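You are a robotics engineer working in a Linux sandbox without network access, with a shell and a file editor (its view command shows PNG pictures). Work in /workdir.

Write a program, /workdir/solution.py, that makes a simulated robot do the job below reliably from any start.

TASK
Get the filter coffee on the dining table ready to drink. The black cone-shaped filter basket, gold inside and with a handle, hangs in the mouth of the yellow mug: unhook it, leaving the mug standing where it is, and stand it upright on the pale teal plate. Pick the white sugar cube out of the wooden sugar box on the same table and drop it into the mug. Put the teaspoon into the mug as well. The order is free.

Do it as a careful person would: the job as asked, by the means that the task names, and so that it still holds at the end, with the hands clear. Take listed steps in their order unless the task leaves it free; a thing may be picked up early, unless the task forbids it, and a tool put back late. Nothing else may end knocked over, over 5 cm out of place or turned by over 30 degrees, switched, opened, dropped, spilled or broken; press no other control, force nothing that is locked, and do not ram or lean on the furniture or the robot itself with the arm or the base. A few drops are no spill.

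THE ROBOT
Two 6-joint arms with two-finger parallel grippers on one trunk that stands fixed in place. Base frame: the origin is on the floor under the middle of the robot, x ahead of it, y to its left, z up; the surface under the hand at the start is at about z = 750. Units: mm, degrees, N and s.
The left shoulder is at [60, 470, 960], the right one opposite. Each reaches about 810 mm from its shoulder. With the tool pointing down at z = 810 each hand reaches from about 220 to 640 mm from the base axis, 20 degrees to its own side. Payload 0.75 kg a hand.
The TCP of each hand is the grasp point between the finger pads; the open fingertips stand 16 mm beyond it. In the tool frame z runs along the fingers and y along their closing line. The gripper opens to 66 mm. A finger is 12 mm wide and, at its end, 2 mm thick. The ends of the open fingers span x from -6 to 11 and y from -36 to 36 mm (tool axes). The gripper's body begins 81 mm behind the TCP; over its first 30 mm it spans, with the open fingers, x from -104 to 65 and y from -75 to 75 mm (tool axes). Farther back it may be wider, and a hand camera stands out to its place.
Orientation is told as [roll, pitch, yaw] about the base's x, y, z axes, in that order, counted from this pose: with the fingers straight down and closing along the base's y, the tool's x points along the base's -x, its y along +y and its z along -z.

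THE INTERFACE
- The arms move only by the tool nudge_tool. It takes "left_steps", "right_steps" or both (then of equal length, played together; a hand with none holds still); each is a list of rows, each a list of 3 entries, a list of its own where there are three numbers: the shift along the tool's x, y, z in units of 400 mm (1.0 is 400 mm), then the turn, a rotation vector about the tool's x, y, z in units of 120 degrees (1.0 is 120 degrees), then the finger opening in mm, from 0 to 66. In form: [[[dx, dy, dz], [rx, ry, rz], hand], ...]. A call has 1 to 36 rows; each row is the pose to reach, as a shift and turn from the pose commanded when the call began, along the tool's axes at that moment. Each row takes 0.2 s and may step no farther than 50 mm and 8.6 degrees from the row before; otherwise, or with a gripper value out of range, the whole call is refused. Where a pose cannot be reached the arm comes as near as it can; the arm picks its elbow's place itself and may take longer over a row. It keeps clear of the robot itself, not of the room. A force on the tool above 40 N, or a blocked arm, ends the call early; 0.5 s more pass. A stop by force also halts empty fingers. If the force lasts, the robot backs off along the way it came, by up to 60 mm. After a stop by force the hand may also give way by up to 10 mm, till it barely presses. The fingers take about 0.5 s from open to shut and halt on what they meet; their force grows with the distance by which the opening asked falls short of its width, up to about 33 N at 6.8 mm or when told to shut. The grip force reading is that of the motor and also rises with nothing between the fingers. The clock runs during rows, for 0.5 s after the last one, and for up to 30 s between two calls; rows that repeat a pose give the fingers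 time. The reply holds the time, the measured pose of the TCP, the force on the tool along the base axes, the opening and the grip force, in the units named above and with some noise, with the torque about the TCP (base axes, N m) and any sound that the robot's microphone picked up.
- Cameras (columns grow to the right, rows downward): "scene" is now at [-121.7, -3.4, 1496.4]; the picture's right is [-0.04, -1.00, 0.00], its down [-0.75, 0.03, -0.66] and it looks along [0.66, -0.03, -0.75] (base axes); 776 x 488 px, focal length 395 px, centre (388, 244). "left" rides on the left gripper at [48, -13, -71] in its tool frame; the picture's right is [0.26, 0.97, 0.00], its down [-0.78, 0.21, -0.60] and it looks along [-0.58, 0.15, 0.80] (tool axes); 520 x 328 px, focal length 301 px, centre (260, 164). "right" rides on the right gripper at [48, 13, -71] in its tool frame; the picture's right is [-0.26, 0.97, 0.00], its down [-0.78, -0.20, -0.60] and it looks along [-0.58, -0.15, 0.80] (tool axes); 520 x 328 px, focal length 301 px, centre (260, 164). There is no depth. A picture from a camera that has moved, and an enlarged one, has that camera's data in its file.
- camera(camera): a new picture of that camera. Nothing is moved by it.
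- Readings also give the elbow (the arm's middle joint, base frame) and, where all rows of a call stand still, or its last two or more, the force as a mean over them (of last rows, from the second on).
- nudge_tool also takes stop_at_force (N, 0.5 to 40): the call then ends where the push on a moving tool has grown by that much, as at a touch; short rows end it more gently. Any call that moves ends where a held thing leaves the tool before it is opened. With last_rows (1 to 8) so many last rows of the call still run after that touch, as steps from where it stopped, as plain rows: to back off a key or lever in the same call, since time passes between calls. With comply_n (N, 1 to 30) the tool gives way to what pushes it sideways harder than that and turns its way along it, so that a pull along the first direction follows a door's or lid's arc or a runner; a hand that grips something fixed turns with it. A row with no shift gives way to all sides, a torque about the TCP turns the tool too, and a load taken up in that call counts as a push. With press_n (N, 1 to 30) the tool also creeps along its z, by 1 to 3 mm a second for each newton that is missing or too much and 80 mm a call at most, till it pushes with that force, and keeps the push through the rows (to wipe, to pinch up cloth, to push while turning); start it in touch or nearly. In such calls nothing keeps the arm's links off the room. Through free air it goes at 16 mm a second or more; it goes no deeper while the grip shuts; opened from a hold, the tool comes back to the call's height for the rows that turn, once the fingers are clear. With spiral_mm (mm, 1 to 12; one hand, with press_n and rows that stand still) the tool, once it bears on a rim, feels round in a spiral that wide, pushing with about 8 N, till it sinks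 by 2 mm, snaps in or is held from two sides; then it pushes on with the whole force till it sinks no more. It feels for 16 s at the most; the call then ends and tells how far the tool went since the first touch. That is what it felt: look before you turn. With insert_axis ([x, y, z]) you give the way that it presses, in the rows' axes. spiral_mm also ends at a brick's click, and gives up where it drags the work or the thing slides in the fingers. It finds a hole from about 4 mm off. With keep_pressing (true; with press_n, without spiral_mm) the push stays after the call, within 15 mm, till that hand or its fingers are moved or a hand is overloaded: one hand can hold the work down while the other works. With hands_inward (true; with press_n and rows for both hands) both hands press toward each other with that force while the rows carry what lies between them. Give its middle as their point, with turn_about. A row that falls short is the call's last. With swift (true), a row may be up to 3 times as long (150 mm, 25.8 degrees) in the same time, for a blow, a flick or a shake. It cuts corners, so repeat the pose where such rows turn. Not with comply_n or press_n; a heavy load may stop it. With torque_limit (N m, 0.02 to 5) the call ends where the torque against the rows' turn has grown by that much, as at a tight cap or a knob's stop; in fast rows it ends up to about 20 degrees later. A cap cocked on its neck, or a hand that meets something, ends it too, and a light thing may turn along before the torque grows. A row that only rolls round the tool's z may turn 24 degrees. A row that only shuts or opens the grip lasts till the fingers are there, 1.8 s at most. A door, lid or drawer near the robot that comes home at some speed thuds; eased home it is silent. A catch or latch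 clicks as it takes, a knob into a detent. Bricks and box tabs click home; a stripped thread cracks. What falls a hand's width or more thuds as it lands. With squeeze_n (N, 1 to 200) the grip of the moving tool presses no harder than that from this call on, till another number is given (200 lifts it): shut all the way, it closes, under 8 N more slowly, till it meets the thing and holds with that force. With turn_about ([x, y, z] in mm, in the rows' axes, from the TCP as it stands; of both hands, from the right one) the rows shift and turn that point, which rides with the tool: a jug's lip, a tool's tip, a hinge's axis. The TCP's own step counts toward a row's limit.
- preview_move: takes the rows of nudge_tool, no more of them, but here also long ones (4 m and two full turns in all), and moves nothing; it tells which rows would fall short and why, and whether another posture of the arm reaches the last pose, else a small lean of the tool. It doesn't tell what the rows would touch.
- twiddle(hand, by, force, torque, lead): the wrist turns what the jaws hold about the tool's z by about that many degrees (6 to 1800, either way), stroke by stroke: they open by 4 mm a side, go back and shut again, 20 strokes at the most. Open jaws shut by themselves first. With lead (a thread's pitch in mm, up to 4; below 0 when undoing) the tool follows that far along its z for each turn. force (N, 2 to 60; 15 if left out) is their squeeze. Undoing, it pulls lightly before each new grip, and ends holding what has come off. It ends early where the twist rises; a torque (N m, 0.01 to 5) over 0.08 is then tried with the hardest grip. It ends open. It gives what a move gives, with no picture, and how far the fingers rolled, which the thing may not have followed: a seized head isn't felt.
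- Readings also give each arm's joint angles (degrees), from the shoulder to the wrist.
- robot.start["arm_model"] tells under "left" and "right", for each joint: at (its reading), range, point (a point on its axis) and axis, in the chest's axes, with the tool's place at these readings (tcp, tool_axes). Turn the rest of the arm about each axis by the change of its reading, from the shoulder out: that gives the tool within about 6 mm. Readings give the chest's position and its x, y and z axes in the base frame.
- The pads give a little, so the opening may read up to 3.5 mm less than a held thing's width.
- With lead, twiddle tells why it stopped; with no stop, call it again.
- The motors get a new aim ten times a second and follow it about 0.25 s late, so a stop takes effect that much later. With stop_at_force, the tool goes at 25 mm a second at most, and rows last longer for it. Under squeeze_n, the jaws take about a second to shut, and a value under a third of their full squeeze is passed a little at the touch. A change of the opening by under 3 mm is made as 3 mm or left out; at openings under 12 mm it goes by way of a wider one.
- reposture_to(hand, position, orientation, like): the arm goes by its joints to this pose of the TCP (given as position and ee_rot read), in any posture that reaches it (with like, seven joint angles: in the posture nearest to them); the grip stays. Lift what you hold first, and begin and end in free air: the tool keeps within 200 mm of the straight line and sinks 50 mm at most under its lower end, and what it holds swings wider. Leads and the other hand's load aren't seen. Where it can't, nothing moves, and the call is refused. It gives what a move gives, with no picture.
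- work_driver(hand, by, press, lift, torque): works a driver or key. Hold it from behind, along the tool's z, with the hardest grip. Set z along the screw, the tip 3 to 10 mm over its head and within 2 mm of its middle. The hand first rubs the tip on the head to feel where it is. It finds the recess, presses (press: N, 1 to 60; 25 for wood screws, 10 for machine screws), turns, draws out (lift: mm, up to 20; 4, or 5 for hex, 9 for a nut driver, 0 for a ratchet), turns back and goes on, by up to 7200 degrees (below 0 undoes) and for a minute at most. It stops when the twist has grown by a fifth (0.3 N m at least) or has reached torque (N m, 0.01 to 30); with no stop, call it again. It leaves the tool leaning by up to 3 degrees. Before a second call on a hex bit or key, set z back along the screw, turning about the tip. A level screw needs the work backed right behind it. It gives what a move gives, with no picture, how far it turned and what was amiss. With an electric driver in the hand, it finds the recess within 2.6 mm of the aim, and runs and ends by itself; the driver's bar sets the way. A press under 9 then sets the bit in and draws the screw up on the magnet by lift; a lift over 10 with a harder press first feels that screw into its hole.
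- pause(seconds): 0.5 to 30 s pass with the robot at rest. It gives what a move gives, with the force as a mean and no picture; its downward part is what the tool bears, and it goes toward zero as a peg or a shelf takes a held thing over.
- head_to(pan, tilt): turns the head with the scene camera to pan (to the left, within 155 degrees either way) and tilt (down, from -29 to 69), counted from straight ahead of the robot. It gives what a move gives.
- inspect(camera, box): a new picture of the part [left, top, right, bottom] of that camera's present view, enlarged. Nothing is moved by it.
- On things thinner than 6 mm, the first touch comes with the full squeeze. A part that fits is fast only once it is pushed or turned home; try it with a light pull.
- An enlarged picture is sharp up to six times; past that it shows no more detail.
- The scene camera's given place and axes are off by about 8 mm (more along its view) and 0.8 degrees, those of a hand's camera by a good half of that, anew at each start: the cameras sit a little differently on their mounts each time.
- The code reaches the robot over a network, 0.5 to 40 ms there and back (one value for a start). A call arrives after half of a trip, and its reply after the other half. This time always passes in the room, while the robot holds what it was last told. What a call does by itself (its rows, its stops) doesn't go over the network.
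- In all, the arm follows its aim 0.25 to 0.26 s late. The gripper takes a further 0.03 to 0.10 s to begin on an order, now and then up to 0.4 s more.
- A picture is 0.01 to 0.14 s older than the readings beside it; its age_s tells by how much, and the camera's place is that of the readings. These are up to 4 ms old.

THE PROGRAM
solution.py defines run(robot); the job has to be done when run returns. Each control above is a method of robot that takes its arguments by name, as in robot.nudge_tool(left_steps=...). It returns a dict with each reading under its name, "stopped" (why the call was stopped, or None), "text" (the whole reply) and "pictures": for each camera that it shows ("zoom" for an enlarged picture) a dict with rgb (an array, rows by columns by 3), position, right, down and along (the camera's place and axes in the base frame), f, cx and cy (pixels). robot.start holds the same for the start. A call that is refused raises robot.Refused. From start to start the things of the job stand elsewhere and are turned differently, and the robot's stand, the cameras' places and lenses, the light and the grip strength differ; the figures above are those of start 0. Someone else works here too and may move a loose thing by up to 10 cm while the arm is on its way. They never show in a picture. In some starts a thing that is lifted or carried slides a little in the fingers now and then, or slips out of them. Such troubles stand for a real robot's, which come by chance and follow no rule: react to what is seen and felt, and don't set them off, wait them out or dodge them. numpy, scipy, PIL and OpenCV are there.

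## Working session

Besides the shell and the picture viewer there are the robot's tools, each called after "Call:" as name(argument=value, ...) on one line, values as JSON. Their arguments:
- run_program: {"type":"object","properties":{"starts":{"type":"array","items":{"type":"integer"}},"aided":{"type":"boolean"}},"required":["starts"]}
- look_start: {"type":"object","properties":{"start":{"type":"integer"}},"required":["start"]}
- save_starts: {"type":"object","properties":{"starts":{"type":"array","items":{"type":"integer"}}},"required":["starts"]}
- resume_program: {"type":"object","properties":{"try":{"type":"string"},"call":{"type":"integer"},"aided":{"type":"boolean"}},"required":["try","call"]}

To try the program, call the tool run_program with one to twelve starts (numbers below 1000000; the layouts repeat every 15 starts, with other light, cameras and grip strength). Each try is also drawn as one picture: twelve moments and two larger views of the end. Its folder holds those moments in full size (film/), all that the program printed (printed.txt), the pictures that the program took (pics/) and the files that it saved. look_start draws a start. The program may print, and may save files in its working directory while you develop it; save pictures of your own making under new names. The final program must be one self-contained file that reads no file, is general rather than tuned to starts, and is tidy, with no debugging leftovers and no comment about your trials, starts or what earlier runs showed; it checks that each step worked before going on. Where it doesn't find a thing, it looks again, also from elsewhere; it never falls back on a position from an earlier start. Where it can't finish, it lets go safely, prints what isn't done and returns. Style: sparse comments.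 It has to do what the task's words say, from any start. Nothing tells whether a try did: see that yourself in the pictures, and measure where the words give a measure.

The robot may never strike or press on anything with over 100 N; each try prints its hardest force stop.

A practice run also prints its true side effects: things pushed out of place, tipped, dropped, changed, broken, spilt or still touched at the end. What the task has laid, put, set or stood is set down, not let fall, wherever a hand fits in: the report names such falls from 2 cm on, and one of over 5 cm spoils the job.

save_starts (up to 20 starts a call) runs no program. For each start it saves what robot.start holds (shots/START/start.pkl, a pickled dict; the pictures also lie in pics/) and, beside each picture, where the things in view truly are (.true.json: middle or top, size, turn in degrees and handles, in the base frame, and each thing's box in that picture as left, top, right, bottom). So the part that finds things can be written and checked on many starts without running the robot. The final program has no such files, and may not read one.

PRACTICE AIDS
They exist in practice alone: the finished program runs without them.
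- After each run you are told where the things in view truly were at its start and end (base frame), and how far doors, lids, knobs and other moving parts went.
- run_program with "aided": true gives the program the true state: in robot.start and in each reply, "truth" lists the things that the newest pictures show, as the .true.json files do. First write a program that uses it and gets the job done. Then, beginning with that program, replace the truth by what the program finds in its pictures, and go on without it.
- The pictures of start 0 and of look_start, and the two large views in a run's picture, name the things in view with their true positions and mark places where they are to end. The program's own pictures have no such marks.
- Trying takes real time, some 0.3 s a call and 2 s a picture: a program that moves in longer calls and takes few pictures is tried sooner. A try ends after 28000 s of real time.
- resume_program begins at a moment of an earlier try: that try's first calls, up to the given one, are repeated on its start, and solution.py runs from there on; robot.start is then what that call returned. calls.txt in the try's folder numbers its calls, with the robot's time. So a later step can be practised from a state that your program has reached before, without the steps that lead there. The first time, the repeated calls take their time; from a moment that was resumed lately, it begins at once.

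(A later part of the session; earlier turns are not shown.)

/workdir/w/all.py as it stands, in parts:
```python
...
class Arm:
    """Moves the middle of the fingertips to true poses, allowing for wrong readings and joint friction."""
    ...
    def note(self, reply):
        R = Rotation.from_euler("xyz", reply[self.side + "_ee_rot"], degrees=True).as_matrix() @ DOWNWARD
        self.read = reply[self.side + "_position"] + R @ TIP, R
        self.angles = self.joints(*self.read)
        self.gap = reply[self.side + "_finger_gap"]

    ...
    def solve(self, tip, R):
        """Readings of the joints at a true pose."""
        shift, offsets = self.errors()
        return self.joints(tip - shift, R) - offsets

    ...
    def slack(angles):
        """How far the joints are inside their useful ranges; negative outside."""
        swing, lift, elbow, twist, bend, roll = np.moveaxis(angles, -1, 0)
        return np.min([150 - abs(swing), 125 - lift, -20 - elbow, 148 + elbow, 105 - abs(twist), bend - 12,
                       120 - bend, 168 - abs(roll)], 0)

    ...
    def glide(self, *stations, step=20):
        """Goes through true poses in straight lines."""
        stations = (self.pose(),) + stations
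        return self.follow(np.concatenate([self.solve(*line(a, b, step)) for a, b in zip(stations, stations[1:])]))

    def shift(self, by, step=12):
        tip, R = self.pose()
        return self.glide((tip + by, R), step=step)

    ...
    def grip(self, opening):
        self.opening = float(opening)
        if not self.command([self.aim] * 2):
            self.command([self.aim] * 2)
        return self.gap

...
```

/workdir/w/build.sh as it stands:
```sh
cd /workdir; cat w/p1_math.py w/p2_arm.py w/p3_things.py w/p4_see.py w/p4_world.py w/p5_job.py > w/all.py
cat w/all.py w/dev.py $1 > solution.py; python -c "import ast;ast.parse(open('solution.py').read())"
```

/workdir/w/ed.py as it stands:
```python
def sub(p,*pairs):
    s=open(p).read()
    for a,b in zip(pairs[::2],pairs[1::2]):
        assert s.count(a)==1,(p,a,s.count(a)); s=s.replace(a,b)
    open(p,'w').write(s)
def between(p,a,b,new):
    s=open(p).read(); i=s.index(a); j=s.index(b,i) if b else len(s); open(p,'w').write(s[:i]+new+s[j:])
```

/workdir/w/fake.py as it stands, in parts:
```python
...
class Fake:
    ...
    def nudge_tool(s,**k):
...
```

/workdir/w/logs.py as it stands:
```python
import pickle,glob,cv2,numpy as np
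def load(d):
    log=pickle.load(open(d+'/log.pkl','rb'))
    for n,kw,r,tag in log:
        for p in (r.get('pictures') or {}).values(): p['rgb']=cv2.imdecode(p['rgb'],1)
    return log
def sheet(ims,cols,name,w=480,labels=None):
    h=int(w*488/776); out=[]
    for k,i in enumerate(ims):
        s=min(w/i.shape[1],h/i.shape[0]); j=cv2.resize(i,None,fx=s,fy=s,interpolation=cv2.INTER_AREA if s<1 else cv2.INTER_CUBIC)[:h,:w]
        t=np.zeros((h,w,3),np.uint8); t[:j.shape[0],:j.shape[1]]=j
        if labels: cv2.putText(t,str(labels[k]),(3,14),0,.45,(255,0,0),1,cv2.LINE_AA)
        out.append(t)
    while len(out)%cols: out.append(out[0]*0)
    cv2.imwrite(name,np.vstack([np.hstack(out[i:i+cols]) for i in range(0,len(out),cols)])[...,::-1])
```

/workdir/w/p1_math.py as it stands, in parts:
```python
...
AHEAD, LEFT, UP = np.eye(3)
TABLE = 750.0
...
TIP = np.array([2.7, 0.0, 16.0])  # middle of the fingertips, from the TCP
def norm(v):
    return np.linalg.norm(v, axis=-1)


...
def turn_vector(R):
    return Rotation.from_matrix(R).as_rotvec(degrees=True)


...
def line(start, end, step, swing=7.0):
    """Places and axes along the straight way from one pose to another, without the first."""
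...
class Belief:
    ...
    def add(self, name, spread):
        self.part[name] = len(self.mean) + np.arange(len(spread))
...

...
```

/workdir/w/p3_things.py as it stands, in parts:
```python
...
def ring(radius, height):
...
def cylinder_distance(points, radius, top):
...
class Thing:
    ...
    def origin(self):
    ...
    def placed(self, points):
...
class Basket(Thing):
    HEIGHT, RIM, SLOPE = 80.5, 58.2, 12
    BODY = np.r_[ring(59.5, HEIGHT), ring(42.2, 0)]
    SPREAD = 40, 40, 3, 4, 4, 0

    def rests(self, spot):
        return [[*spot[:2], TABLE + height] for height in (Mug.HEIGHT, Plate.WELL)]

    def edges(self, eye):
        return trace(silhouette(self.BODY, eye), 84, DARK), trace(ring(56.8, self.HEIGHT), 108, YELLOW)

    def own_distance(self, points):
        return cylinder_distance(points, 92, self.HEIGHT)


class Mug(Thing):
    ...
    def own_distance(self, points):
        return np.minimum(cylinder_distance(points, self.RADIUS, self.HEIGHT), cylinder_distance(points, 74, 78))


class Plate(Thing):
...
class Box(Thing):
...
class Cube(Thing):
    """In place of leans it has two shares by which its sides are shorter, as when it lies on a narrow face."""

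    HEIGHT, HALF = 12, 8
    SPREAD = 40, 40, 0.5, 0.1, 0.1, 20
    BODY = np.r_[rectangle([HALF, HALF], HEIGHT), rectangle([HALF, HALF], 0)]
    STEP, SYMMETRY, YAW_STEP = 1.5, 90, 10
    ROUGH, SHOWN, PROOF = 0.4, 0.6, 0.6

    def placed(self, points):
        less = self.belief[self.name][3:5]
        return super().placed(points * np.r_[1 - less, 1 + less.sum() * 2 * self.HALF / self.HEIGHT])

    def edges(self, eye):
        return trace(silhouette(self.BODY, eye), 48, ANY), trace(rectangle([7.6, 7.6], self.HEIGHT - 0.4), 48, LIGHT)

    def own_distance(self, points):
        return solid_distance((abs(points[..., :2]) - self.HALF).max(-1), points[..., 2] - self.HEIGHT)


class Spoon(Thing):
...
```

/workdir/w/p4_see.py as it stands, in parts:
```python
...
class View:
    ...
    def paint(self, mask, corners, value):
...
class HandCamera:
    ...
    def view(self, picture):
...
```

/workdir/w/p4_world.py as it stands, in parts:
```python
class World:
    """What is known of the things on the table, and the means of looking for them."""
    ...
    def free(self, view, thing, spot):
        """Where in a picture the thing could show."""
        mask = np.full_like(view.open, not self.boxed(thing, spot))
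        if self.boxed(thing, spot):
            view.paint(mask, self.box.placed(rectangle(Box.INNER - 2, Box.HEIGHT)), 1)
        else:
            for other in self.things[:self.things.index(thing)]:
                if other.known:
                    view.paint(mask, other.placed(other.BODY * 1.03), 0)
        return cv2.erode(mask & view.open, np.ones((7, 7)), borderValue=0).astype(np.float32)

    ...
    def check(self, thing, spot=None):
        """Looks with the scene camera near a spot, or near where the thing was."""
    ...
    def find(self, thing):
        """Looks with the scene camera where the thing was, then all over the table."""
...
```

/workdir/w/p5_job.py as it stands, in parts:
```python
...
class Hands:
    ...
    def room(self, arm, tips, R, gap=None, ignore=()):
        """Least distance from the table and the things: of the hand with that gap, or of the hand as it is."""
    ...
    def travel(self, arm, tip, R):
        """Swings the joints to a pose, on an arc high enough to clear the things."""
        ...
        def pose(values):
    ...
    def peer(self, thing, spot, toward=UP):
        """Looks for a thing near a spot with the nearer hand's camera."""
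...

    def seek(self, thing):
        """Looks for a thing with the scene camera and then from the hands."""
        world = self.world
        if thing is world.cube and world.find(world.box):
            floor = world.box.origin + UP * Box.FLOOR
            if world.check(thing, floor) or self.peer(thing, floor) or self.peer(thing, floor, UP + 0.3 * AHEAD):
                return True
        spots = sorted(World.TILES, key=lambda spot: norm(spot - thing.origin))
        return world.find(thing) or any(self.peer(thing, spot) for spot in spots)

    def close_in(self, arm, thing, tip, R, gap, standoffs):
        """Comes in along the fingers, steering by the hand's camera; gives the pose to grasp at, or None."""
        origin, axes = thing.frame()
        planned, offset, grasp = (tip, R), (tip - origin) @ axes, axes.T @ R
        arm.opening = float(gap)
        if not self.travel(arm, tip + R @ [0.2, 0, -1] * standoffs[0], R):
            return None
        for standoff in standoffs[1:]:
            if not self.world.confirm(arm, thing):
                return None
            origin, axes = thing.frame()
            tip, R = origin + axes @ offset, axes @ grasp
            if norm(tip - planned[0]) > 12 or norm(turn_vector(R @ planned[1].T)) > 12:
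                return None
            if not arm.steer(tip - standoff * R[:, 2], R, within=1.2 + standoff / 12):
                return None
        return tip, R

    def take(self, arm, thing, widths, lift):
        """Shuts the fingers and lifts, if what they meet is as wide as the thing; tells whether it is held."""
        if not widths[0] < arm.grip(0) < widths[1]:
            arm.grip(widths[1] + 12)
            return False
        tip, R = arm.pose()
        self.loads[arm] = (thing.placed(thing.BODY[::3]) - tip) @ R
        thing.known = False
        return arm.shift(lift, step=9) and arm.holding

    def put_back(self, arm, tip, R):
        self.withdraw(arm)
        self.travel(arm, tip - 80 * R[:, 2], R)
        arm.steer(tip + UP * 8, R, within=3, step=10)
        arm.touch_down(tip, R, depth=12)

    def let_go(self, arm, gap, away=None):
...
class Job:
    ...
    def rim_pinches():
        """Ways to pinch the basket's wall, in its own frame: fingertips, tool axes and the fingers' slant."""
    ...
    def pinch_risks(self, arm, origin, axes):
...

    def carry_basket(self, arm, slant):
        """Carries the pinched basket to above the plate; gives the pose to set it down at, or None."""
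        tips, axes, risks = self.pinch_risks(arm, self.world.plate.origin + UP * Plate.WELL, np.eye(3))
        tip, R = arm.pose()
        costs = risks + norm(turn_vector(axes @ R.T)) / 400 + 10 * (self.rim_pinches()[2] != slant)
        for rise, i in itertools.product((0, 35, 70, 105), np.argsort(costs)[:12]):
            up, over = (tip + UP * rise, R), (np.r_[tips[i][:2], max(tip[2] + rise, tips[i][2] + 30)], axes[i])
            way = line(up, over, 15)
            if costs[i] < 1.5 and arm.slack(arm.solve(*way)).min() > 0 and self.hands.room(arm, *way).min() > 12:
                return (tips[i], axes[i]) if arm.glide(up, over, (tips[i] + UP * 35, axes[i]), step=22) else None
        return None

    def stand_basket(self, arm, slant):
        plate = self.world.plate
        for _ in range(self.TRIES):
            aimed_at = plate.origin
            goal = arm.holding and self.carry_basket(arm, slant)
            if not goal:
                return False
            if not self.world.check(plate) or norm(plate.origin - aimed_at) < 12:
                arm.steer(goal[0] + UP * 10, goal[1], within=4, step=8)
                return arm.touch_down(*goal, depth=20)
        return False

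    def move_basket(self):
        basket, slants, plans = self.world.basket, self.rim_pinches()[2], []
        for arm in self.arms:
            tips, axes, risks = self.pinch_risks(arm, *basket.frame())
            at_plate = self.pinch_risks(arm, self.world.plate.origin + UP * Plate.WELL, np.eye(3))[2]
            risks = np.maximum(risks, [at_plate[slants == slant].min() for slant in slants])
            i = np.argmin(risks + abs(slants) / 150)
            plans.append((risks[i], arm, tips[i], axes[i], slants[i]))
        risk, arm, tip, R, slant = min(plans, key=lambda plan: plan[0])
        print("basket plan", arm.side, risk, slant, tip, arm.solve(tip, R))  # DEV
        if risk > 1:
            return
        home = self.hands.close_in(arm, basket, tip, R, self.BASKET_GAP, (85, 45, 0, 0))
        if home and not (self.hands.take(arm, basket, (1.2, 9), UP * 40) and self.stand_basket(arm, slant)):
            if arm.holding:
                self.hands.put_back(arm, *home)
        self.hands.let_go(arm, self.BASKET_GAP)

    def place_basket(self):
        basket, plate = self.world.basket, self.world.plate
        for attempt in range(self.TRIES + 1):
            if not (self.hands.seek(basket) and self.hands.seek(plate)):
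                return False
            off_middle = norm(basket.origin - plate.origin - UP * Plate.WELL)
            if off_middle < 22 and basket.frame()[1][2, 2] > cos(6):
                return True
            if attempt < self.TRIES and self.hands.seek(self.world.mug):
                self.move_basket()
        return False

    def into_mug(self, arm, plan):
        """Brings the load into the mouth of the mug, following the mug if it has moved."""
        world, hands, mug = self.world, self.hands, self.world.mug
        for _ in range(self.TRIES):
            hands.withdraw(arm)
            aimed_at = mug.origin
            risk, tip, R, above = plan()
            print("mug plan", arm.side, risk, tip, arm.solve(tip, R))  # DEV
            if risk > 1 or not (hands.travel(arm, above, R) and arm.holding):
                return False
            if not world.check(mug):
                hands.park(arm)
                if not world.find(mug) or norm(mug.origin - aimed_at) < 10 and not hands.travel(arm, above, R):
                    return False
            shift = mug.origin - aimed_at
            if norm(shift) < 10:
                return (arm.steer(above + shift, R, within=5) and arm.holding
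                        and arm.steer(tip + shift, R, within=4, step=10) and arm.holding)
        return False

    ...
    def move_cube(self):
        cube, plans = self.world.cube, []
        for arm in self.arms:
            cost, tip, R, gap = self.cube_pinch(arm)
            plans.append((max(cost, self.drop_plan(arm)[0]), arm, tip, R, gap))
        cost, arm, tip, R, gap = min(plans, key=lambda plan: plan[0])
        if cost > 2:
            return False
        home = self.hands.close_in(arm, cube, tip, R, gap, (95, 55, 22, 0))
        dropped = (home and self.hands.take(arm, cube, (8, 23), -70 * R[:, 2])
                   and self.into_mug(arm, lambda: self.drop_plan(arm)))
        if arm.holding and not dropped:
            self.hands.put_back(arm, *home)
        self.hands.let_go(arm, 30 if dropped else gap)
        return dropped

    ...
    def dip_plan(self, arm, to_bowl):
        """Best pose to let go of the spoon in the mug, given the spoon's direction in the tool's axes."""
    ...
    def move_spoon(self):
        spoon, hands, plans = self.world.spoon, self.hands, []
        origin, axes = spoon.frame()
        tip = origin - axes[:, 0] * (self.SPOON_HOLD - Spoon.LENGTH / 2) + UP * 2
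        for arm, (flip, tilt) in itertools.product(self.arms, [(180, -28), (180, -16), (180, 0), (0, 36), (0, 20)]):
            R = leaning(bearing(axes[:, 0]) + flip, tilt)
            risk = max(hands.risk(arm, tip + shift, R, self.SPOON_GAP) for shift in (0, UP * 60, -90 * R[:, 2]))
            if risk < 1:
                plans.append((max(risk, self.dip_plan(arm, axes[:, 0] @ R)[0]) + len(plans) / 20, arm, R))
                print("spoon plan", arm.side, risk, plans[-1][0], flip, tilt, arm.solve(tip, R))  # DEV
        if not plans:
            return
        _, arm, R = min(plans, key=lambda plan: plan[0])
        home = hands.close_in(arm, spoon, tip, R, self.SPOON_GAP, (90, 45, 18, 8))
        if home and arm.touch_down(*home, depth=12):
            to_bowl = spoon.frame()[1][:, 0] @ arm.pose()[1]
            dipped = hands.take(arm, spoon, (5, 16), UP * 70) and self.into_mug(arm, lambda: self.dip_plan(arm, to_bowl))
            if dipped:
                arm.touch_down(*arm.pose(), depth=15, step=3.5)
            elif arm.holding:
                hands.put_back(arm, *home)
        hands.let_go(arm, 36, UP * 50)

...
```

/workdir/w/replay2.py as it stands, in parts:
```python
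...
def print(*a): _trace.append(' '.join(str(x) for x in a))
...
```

```bash
cd /workdir && grep -h -B3 -A3 "!!" runs/012_start12/trace.txt | cut -c1-220 | head -40; grep -l "left the\|leaves\|slip" runs/*/trace.txt runs/*/printed.txt 2>/dev/null; for s in 5 7 9 12; do grep -h "hack\|\* sugar" runs/012_start$s/trace.txt | tail -2;  grep -h "mug ok" runs/012_start$s/trace.txt | head -3 | tail -1; done; python - <<'E'
import json,glob
for s in range(15):
    t=json.load(open(glob.glob(f'shots/{s}/pics/*scene.true.json')[0]))
    t=t if isinstance(t,list) else t.get('things',t)
    print(s,[(x['name'],x.get('yaw')) for x in t if x['name'] in('yellow mug','filter basket','sugar box','sugar cube','teaspoon')])
E
```

```text
  #32 t38.1 l 6 [456.6 -37.8 931.1] [16.6, -22.8, -101.8] F [-3.0, 3.0, -10.3] gap 5.3 follow glide shift
      * filter basket [525.0, -31.0, 923.0] yaw -2.0 tilt 1 [880.0, 965.0]
  #33 t41.8 l 20 [307.6 164.  926.9] [14.0, -24.1, -121.5] F [-3.4, 1.0, -1.4] gap 0.0 follow glide carry_basket
  #33 !! stopped in row 13 (left hand): the held thing left the tool; the commanded pose is now the measured one []
      * filter basket [350.0, 149.0, 798.0] yaw -37.0 tilt 2 [755.0, 840.0]
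  #34 t42.9 l 2 [308.  163.6 926.9] [14.0, -24.1, -121.3] F [-3.7, 0.7, -0.6] gap 43.9 grip let_go move_basket
  #35 t44.9 l 7 [307.5 201.7 978. ] [12.9, -23.5, -119.9] F [-0.8, -0.9, -9.9] gap 43.9 follow glide shift
runs/007_start12/trace.txt
runs/007_start14/trace.txt
runs/011_start2/trace.txt
runs/012_start12/trace.txt
runs/007_start12/printed.txt
runs/007_start14/printed.txt
runs/011_start2/printed.txt
runs/012_start12/printed.txt
! hack table [484.4  15.2 750. ]
      * sugar cube [503.0, 19.0, 758.0] yaw 139.0 tilt 90 [750.0, 766.0]
     SEE 50 scene mug ok sc 0.46 seen 1.00 bo 0.79 sur 1 [513.8 -28.7 750.    0.   -0.1   7.5] [-1.  -1.6 12.8 -0.2 -0.2  0.1]
! hack table [420.3  32.  750. ]
      * sugar cube [434.0, 15.0, 758.0] yaw 32.0 tilt 90 [750.0, 766.0]
     SEE 50 scene mug ok sc 0.45 seen 1.00 bo 0.79 sur 1 [463.6 -29.7 750.   -0.   -0.1   4.2] [ 2.9 -1.4  1.1 -0.2 -0.1 -0.3]
! hack table [467.   18.4 749.9]
      * sugar cube [464.0, -8.0, 758.0] yaw -115.0 tilt 90 [750.0, 766.0]
     SEE 51 scene mug ok sc 0.45 seen 1.00 bo 0.81 sur 1 [515.4 -29.8 750.    0.   -0.1   1.8] [ 0.5 -4.8  7.5 -0.1 -0.  -0.1]
! hack table [481.7  18.4 750. ]
      * sugar cube [468.0, -7.0, 758.0] yaw 145.0 tilt 90 [750.0, 766.0]
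     SEE 40 scene mug ok sc 0.46 seen 1.00 bo 0.81 sur 2 [512.7 -29.5 750.   -0.   -0.1   3.8] [-11.4   3.3   2.    0.5  -0.    0.3]
0 [('filter basket', 0.0), ('sugar cube', 0.0), ('yellow mug', 0.0), ('teaspoon', 90.0)]
1 [('filter basket', 0.0), ('sugar cube', 0.0), ('yellow mug', 0.0), ('teaspoon', 90.0)]
2 [('filter basket', 0.0), ('sugar cube', 0.0), ('yellow mug', 0.0), ('teaspoon', 90.0)]
3 [('filter basket', 0.0), ('sugar cube', 0.0), ('yellow mug', 0.0), ('teaspoon', 90.0)]
4 [('filter basket', 0.0), ('sugar cube', 0.0), ('yellow mug', 0.0), ('teaspoon', 90.0)]
5 [('filter basket', 0.0), ('sugar cube', 0.0), ('yellow mug', 0.0), ('teaspoon', 90.0)]
6 [('filter basket', 0.0), ('sugar cube', 0.0), ('yellow mug', 0.0), ('teaspoon', 90.0)]
7 [('filter basket', 0.0), ('sugar cube', 0.0), ('yellow mug', 0.0), ('teaspoon', 90.0)]
8 [('filter basket', 0.0), ('sugar cube', 0.0), ('yellow mug', 0.0), ('teaspoon', 90.0)]
9 [('filter basket', 0.0), ('sugar cube', 0.0), ('yellow mug', 0.0), ('teaspoon', 90.0)]
10 [('filter basket', 0.0), ('sugar cube', 0.0), ('yellow mug', 0.0), ('teaspoon', 90.0)]
11 [('filter basket', 0.0), ('sugar cube', 0.0), ('yellow mug', 0.0), ('teaspoon', 90.0)]
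12 [('filter basket', 0.0), ('sugar cube', 0.0), ('yellow mug', 0.0), ('teaspoon', 90.0)]
13 [('filter basket', 0.0), ('sugar cube', 0.0), ('yellow mug', 0.0), ('teaspoon', 90.0)]
14 [('filter basket', 0.0), ('sugar cube', 0.0), ('yellow mug', 0.0), ('teaspoon', 90.0)]
```

```bash
cd /workdir && for d in 007_start12 007_start14 011_start2 012_start2 011_start12; do echo == $d; grep -h -B4 -A2 "left the" runs/$d/trace.txt | cut -c1-200; grep -v "^  #\|SEE" runs/$d/printed.txt | tail -5 | cut -c1-300; done
```

```text
== 007_start12
      * filter basket [529.0, -27.0, 887.0] yaw 5.0 tilt 6 [840.0, 934.0]
  #30 t31.7 l 6 [516.   24.4 938.4] [-12.9, -24.0, 5.4] F [-2.2, 1.7, -10.4] gap 2.3 follow glide shift
      * filter basket [528.0, -27.0, 923.0] yaw 4.0 tilt 6 [876.0, 970.0]
  #31 t34.4 l 19 [401.6 145.5 937.6] [-13.0, -23.7, 23.4] F [-0.9, 0.6, 1.3] gap 0.0 follow glide carry_basket
  #31 !! stopped in row 8 (left hand): the held thing left the tool; the commanded pose is now the measured one ['stopped in row 8 (left hand): the held thing left the tool; the commanded pose is now 
      * filter basket [413.0, 165.0, 804.0] yaw 60.0 tilt 10 [751.0, 856.0]
  #32 t35.6 l 2 [400.9 145.1 937.2] [-13.1, -23.4, 23.6] F [-2.5, 3.6, -2.5] gap 43.9 grip move_basket place_basket
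Done.
cpu 3
== 007_start14
  #102 t117.5 r 2 [ 439.  -165.1  751.8] [0.1, 28.1, -93.7] F [-11.9, -6.0, 13.1] gap 11.0 grip move_spoon place_spoon
  #102 !! None ['stops so far: 1, the hardest at 45 N']
      * teaspoon [445.0, -128.0, 754.0] yaw 86.0 tilt 1 [750.0, 757.0]
  #103 t119.8 r 7 [ 438.6 -167.   815.7] [0.6, 27.8, -93.2] F [-4.9, -1.9, -2.0] gap 0.0 follow glide shift
  #103 !! stopped in row 6 (right hand): the held thing left the tool; the commanded pose is now the measured one ['stops so far: 1, the hardest at 45 N', 'stopped in row 6 (right hand): the held thin
      * teaspoon [449.0, -134.0, 753.0] yaw 82.0 tilt 0 [750.0, 757.0]
  #104 t121.3 r 5 [ 436.1 -167.   857.1] [0.0, 27.8, -93.3] F [-2.7, -1.4, -9.7] gap 0.0 follow glide shift
Done.
cpu 3
== 011_start2
  #90 t118.7 r 1 [ 444.1 -216.5  756.3] [-2.4, 29.7, -93.6] F [-12.2, -9.4, 9.1] gap 29.2 touch_down move_spoon place_spoon
  #91 t119.8 r 2 [ 443.5 -214.5  756.4] [-2.5, 29.5, -93.8] F [-9.0, -5.3, 6.2] gap 10.8 grip take move_spoon
      * teaspoon [440.0, -178.0, 754.0] yaw 91.0 tilt 1 [750.0, 757.0]
  #92 t122.2 r 9 [ 443.1 -214.4  813.5] [-2.5, 29.4, -93.1] F [-4.2, -0.4, -0.5] gap 0.0 follow glide shift
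  #92 !! stopped in row 7 (right hand): the held thing left the tool; the commanded pose is now the measured one []
      * teaspoon [441.0, -184.0, 753.0] yaw 92.0 tilt 0 [750.0, 757.0]
  #93 t123.3 r 2 [ 443.2 -214.3  813.6] [-2.5, 29.4, -93.1] F [-3.1, -1.4, -0.3] gap 36.1 grip let_go move_spoon
! mouth [np.int64(15), np.int64(0), np.int64(0)]
! mouth [np.int64(2938), np.int64(2121), np.int64(1441)]
Done.
cpu 24
== 012_start2
! hack box [624.9 109.2 749.9]
! mouth [np.int64(1347), np.int64(885), np.int64(424)]
Done.
cpu 21
== 011_start12
! mouth [np.int64(1455), np.int64(904), np.int64(476)]
Done.
cpu 40
```

```bash
cd /workdir && python - <<'E'
import sys; sys.path.insert(0,'w')
from logs import *
ims=[];L=[]
for s in (5,7,9,12):
    rows=pickle.load(open(f'runs/012_start{s}/rows.pkl','rb'))
    rs=[r for r in rows if r['thing']=='mug' and r['cam']!='scene'][:2]+[r for r in rows if r['thing']=='cube' and r['cam']!='scene' and r['borne']>0.62 and not r['ok']][:1]
    for r in rs: ims.append(cv2.imdecode(r['im'],1)); L.append(f'{s} '+r['s'])
sheet(ims[:12],3,'w/a.png',480,L)
import json
t=json.load(open(glob.glob('shots/0/pics/*scene.true.json')[0])); t=t if isinstance(t,list) else t.get('things',t)
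for x in t:
    if x['name'] in('yellow mug','filter basket'): print(x)
E
```

```text
{'name': 'filter basket', 'centre': [474.0, -30.0, 882.0], 'size': [149.0, 114.0, 81.0], 'yaw': 0.0, 'tilt': 0, 'foot_top_z': [842.0, 923.0], 'box': [360, 198, 415, 261]}
{'name': 'yellow mug', 'centre': [475.0, -30.0, 796.0], 'size': [111.0, 76.0, 92.0], 'yaw': 0.0, 'tilt': 0, 'foot_top_z': [750.0, 842.0], 'box': [371, 254, 405, 282]}
```

View /workdir/w/a.png

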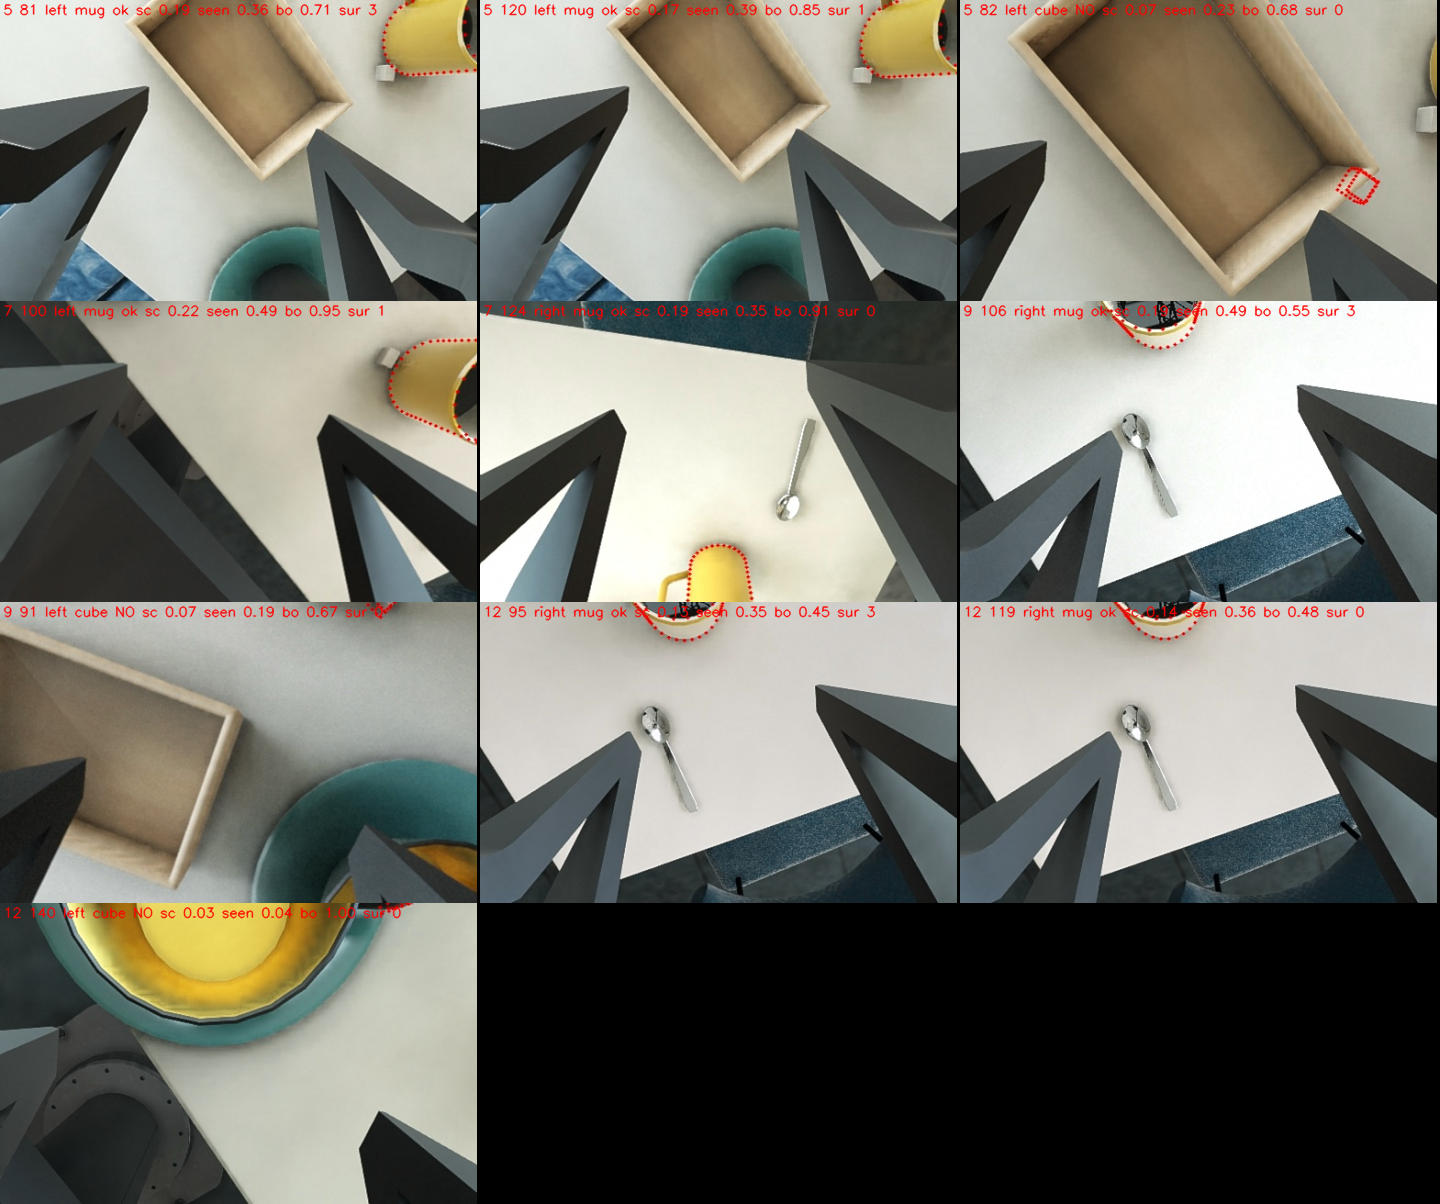

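```bash
cd /workdir && mkdir -p w/old/v3 && cp w/p*.py w/old/v3/ && python - <<'E'
import sys; sys.path.insert(0,'w')
from ed import *
sub('w/p3_things.py',
'''        return np.minimum(cylinder_distance(points, self.RADIUS, self.HEIGHT), cylinder_distance(points, 74, 78))
''','''        """The handle may point any way: its circle is to be shunned, but is no bar."""
        handle = cylinder_distance(points, 74, 78)
        return np.minimum(cylinder_distance(points, self.RADIUS, self.HEIGHT), np.maximum(handle, 3 + handle / 12))
''',
'ROUGH, SHOWN, PROOF = 0.4, 0.6, 0.6','ROUGH, SHOWN, PROOF = 0.4, 0.55, 0.65',
'''    BODY = np.r_[ring(59.5, HEIGHT), ring(42.2, 0)]
''','''    BODY = np.r_[ring(59.5, HEIGHT), ring(42.2, 0)]
    BULK = np.r_[BODY, ring(92, 30)]  # with the handle pointing any way
''')
sub('w/p4_world.py',
'''                if other.known:
                    view.paint(mask, other.placed(other.BODY * 1.03), 0)
''','''                foot = other.HEIGHT / 3 * (thing is self.cube)  # the cube may lie in front of it
                if other.known:
                    view.paint(mask, other.placed(np.maximum(other.BODY * 1.03, [-np.inf, -np.inf, foot])), 0)
''')
between('w/p5_job.py','    def seek(self, thing):','    def close_in','''    def seek(self, thing):
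        """Looks for a thing with the scene camera and then from the hands, first round where it was."""
        world = self.world
        if thing is world.cube:
            if world.find(world.box):
                floor = world.box.origin + UP * Box.FLOOR
                if world.check(thing, floor) or self.peer(thing, floor) or self.peer(thing, floor, UP + 0.3 * AHEAD):
                    return True
            world.find(world.spoon)  # so that its bowl is not taken for the cube
        last = np.r_[thing.origin[:2], TABLE]
        spots = [last, *(last + ring(100, 0)[::8]), *sorted(World.TILES, key=lambda spot: norm(spot - last))]
        return world.find(thing) or any(self.peer(thing, spot) for spot in spots)

''')
between('w/p5_job.py','    def take(self','    def put_back','''    def take(self, arm, thing, bulk, widths, lift):
        """Shuts the fingers and lifts, if what they meet is as wide as the thing; tells whether it is held."""
        if not widths[0] < arm.grip(0) < widths[1]:
            arm.grip(widths[1] + 12)
            return False
        tip, R = arm.pose()
        self.loads[arm] = (thing.placed(bulk[::3]) - tip) @ R
        thing.known = False
        return arm.shift(lift, step=9) and arm.holding

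''')
between('w/p5_job.py','    def carry_basket','    def stand_basket','''    def carry_basket(self, arm, slant):
        """Carries the pinched basket to above the plate, as low as it can; gives the pose to set it down at, or None."""
        tips, axes, risks = self.pinch_risks(arm, self.world.plate.origin + UP * Plate.WELL, np.eye(3))
        tip, R = arm.pose()
        costs = risks + norm(turn_vector(axes @ R.T)) / 400 + 10 * (self.rim_pinches()[2] != slant)
        for rise, i, level in itertools.product((0, 35, 70, 105), np.argsort(costs)[:12], (0.3, 0.45, 0.6, 1)):
            up, hover = tip + UP * rise, tips[i] + UP * 28
            places, turns = line((up, R), (np.r_[hover[:2], up[2]], axes[i]), 20)
            places[:, 2] = np.interp(np.linspace(0, 1, len(places)), (level, level + 0.35), (up[2], hover[2]))
            if (costs[i] < 1.5 and arm.slack(arm.solve(places, turns)).min() > 0
                    and self.hands.room(arm, places, turns).min() > 12):
                arrived = arm.glide((up, R), *zip(places, turns), (hover, axes[i]), step=28)
                return (tips[i], axes[i]) if arrived else None
        return None

''')
sub('w/p5_job.py',
'''        if risk > 1:
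            return
        home = self.hands.close_in(arm, basket, tip, R, self.BASKET_GAP, (85, 45, 0, 0))
        if home and not (self.hands.take(arm, basket, (1.2, 9), UP * 40) and self.stand_basket(arm, slant)):
            if arm.holding:
                self.hands.put_back(arm, *home)
        self.hands.let_go(arm, self.BASKET_GAP)
''','''        if risk > 1:
            return False
        home = self.hands.close_in(arm, basket, tip, R, self.BASKET_GAP, (85, 45, 0, 0))
        stood = (home and self.hands.take(arm, basket, Basket.BULK, (1.2, 9), UP * 35)
                 and self.stand_basket(arm, slant))
        if arm.holding and not stood:
            self.hands.put_back(arm, *home)
        self.hands.let_go(arm, self.BASKET_GAP)
        return stood
''',
'''        basket, plate = self.world.basket, self.world.plate
        for attempt''','''        basket, plate, stood = self.world.basket, self.world.plate, False
        for attempt''',
'if off_middle < 22 and','if stood and off_middle < 22 and',
'''                self.move_basket()
''','''                stood = self.move_basket()
''',
'''self.hands.take(arm, cube, (8, 23), -70 * R[:, 2])''','''self.hands.take(arm, cube, Cube.BODY, (8, 23), -70 * R[:, 2])''',
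'''        self.hands.let_go(arm, 30 if dropped else gap)
''','''        if not cube.known:
            self.world.belief[cube.name] = [*arm.pose()[0][:2], TABLE, 0, 0, 0]
        self.hands.let_go(arm, 30 if dropped else gap)
''',
'''hands.take(arm, spoon, (5, 16), UP * 70) and self.into_mug(arm, lambda: self.dip_plan(arm, to_bowl))''',
'''(hands.take(arm, spoon, Spoon.BODY, (5, 16), UP * 70)
                      and self.into_mug(arm, lambda: self.dip_plan(arm, to_bowl)))''',
'''            if risk > 1 or not (hands.travel(arm, above, R) and arm.holding):''',
'''            if risk > 1 or not (arm.holding and hands.travel(arm, above, R) and arm.holding):''')
E
cat > w/hack_slip.py <<'E'

# practice only: opens the fingers part way through a carry, to try the recovery
_cmd=Arm.command; _slipped=set()
def command(self,poses,**o):
    poses=list(poses); f=sys._getframe(); names=[]
    while f: names.append(f.f_code.co_name); f=f.f_back
    what='basket' if 'carry_basket' in names else 'cube' if 'move_cube' in names and 'travel' in names else 'spoon' if 'move_spoon' in names and 'travel' in names else None
    if self.holding and what in WHAT and what not in _slipped and len(poses)>5:
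        _slipped.add(what); rng=np.random.default_rng([SEED,len(what),int(abs(self.robot.start['right_position'][0])*10)])
        k=int(len(poses)*rng.uniform(*WHAT[what])); (tip0,R0)=self.aim
        rows=[[((R0.T@(tip-R@TIP-tip0)+TIP)/400).tolist(),(turn_vector(R0.T@R)/120).tolist(),0. if i<k else 30.] for i,(tip,R) in enumerate(poses[:k+2])]
        self.note(self.robot.nudge_tool(**{self.side+'_steps':rows},swift=True)); self.aim=self.read; self.sense=np.zeros(6)
        print('! hack',what,k,len(poses),self.read[0]); _cmd(self,[self.aim]*2); self.gap=0
        return False
    return _cmd(self,poses,**o)
Arm.command=command
SEED=1; WHAT={'basket':(0.05,0.8),'cube':(0.15,0.75)}
E
sh w/build.sh w/hack_slip.py
```

```text
(no output)
```

Call:
run_program(starts=[0,1,3,5,7,9,12,13], aided=true)

```text
start 0: the program ran to its end; ended at 108 s after 95 calls; force stops 0; side effects: none; picture: runs/013_start0/film.png
truly, at the start (base frame, mm): filter basket middle [474.0, -30.0, 882.0], turned 0.0 degrees; teal plate middle [328.0, 269.0, 758.0], turned -30.0 degrees; sugar cube middle [540.0, 140.0, 762.0], turned 0.0 degrees; yellow mug middle [475.0, -30.0, 796.0], turned 0.0 degrees; teaspoon middle [390.0, -180.0, 753.0], turned 90.0 degrees; wooden sugar box middle [555.0, 140.0, 777.0], turned 0.0 degrees
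truly, at the end (base frame, mm): filter basket middle [468.0, -7.0, 882.0], turned 5.0 degrees; teal plate middle [328.0, 269.0, 758.0], turned -30.0 degrees; sugar cube middle [540.0, 140.0, 762.0], turned 0.0 degrees; yellow mug middle [476.0, -30.0, 796.0], turned 0.0 degrees; teaspoon middle [390.0, -180.0, 753.0], turned 90.0 degrees
! hack basket 3 19 [427.3  94.2 930.1]
Not done: basket onto the plate, sugar cube into the mug, teaspoon into the mug
cpu 7

start 1: the program ran to its end; ended at 401 s after 250 calls; force stops 0; side effects: filter basket was dropped, not set down; picture: runs/013_start1/film.png
truly, at the start (base frame, mm): filter basket middle [524.0, -30.0, 882.0], turned 0.0 degrees; teal plate middle [399.0, 262.0, 758.0], turned 176.0 degrees; sugar cube middle [590.0, 140.0, 762.0], turned 0.0 degrees; yellow mug middle [525.0, -30.0, 796.0], turned 0.0 degrees; teaspoon middle [440.0, -180.0, 753.0], turned 90.0 degrees; wooden sugar box middle [605.0, 140.0, 777.0], turned 0.0 degrees
truly, at the end (base frame, mm): filter basket middle [468.0, 74.0, 790.0], turned 2.0 degrees; teal plate middle [399.0, 262.0, 758.0], turned 176.0 degrees; sugar cube middle [545.0, 62.0, 758.0], turned 12.0 degrees; yellow mug middle [525.0, -30.0, 796.0], turned 0.0 degrees; teaspoon middle [514.0, -23.0, 809.0], turned -93.0 degrees
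  #33 !! None ['heard: thud']
! hack basket 6 18 [480.8 152.3 927. ]
  #96 !! None ['heard: thud']
! hack cube 9 13 [519.  -18.7 914.4]
! mouth [np.int64(1824), np.int64(1304), np.int64(614)]
Not done: basket onto the plate, sugar cube into the mug
cpu 44

start 3: the program ran to its end; ended at 219 s after 114 calls; force stops 0; side effects: filter basket tipped; filter basket was dropped, not set down; picture: runs/013_start3/film.png
truly, at the start (base frame, mm): filter basket middle [524.0, 20.0, 882.0], turned 0.0 degrees; teal plate middle [340.0, 212.0, 758.0], turned 174.0 degrees; sugar cube middle [590.0, 190.0, 762.0], turned 0.0 degrees; yellow mug middle [525.0, 20.0, 796.0], turned 0.0 degrees; teaspoon middle [440.0, -130.0, 753.0], turned 90.0 degrees; wooden sugar box middle [605.0, 190.0, 777.0], turned 0.0 degrees
truly, at the end (base frame, mm): filter basket middle [470.0, 153.0, 807.0], turned 62.0 degrees; teal plate middle [339.0, 213.0, 758.0], turned 174.0 degrees; sugar cube middle [591.0, 190.0, 762.0], turned 0.0 degrees; yellow mug middle [525.0, 20.0, 796.0], turned 0.0 degrees; teaspoon middle [440.0, -130.0, 753.0], turned 90.0 degrees
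! hack basket 4 17 [398.6 102.3 927.7]
Not done: basket onto the plate, sugar cube into the mug, teaspoon into the mug
cpu 13

start 5: the program ran to its end; ended at 222 s after 114 calls; force stops 0; side effects: filter basket tipped; filter basket was dropped, not set down; picture: runs/013_start5/film.png
truly, at the start (base frame, mm): filter basket middle [524.0, -30.0, 882.0], turned 0.0 degrees; teal plate middle [365.0, 266.0, 758.0], turned -75.0 degrees; sugar cube middle [590.0, 140.0, 762.0], turned 0.0 degrees; yellow mug middle [525.0, -30.0, 796.0], turned 0.0 degrees; teaspoon middle [440.0, -180.0, 753.0], turned 90.0 degrees; wooden sugar box middle [605.0, 140.0, 777.0], turned 0.0 degrees
truly, at the end (base frame, mm): filter basket middle [440.0, 115.0, 807.0], turned 29.0 degrees; teal plate middle [365.0, 266.0, 758.0], turned -75.0 degrees; sugar cube middle [590.0, 140.0, 762.0], turned 0.0 degrees; yellow mug middle [525.0, -30.0, 796.0], turned 0.0 degrees; teaspoon middle [440.0, -180.0, 753.0], turned 90.0 degrees
! hack basket 5 20 [452.7 126.7 921.7]
Not done: basket onto the plate, sugar cube into the mug, teaspoon into the mug
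cpu 13

start 7: the program ran to its end; ended at 208 s after 164 calls; force stops 0; side effects: filter basket was dropped, not set down; picture: runs/013_start7/film.png
truly, at the start (base frame, mm): filter basket middle [474.0, -30.0, 882.0], turned 0.0 degrees; teal plate middle [307.0, 278.0, 758.0], turned 75.0 degrees; sugar cube middle [540.0, 140.0, 762.0], turned 0.0 degrees; yellow mug middle [475.0, -30.0, 796.0], turned 0.0 degrees; teaspoon middle [390.0, -180.0, 753.0], turned 90.0 degrees; wooden sugar box middle [555.0, 140.0, 777.0], turned 0.0 degrees
truly, at the end (base frame, mm): filter basket middle [389.0, 119.0, 790.0], turned -13.0 degrees; teal plate middle [307.0, 278.0, 758.0], turned 75.0 degrees; yellow mug middle [475.0, -30.0, 796.0], turned 0.0 degrees; teaspoon middle [461.0, -23.0, 808.0], turned -77.0 degrees
! hack basket 10 19 [376.6 229.1 845.3]
  #101 !! None ['heard: thud']
! hack cube 2 13 [532. 113. 889.]
! mouth [np.int64(1306), np.int64(702), np.int64(478)]
Not done: basket onto the plate
cpu 16

start 9: the program ran to its end; ended at 211 s after 171 calls; force stops 0; side effects: none; picture: runs/013_start9/film.png
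truly, at the start (base frame, mm): filter basket middle [524.0, -30.0, 882.0], turned 0.0 degrees; teal plate middle [383.0, 165.0, 758.0], turned -77.0 degrees; sugar cube middle [590.0, 140.0, 762.0], turned 0.0 degrees; yellow mug middle [525.0, -30.0, 796.0], turned 0.0 degrees; teaspoon middle [440.0, -180.0, 753.0], turned 90.0 degrees; wooden sugar box middle [605.0, 140.0, 777.0], turned 0.0 degrees
truly, at the end (base frame, mm): filter basket middle [396.0, 171.0, 796.0], turned 29.0 degrees; teal plate middle [383.0, 165.0, 758.0], turned -77.0 degrees; sugar cube middle [528.0, -21.0, 764.0], turned 56.0 degrees; yellow mug middle [525.0, -30.0, 796.0], turned 0.0 degrees; teaspoon middle [517.0, -29.0, 809.0], turned -170.0 degrees
  #35 !! None ['heard: thud']
! hack basket 9 17 [369.5 130.8 898.9]
  #86 !! None ['heard: thud']
! hack cube 2 13 [576.9 110.7 917.3]
! mouth [np.int64(2982), np.int64(2381), np.int64(1772)]
Done.
cpu 19

start 12: the program ran to its end; ended at 112 s after 89 calls; force stops 0; side effects: none; picture: runs/013_start12/film.png
truly, at the start (base frame, mm): filter basket middle [524.0, -30.0, 882.0], turned 0.0 degrees; teal plate middle [348.0, 175.0, 758.0], turned 68.0 degrees; sugar cube middle [590.0, 140.0, 762.0], turned 0.0 degrees; yellow mug middle [525.0, -30.0, 796.0], turned 0.0 degrees; teaspoon middle [440.0, -180.0, 753.0], turned 90.0 degrees
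truly, at the end (base frame, mm): filter basket middle [527.0, -33.0, 882.0], turned -4.0 degrees; teal plate middle [348.0, 175.0, 758.0], turned 68.0 degrees; sugar cube middle [590.0, 140.0, 762.0], turned 0.0 degrees; yellow mug middle [525.0, -30.0, 796.0], turned 0.0 degrees; teaspoon middle [440.0, -180.0, 753.0], turned 90.0 degrees
! hack basket 1 17 [429.7  -9.2 919.7]
Not done: basket onto the plate, sugar cube into the mug, teaspoon into the mug
cpu 7

start 13: the program ran to its end; ended at 240 s after 189 calls; force stops 0; side effects: none; picture: runs/013_start13/film.png
truly, at the start (base frame, mm): filter basket middle [474.0, -30.0, 882.0], turned 0.0 degrees; teal plate middle [318.0, 245.0, 758.0], turned 82.0 degrees; sugar cube middle [540.0, 140.0, 762.0], turned 0.0 degrees; yellow mug middle [475.0, -30.0, 796.0], turned 0.0 degrees; teaspoon middle [390.0, -180.0, 753.0], turned 90.0 degrees; wooden sugar box middle [555.0, 140.0, 777.0], turned 0.0 degrees
truly, at the end (base frame, mm): filter basket middle [324.0, 257.0, 796.0], turned 58.0 degrees; teal plate middle [318.0, 245.0, 758.0], turned 82.0 degrees; sugar cube middle [452.0, -51.0, 762.0], turned -51.0 degrees; yellow mug middle [475.0, -30.0, 796.0], turned 0.0 degrees; teaspoon middle [463.0, -21.0, 809.0], turned -65.0 degrees
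! hack basket 12 19 [315.1 234.5 846.4]
! hack cube 4 11 [499.   33.4 898.9]
! mouth [np.int64(1755), np.int64(1110), np.int64(567)]
Done.
cpu 22
```

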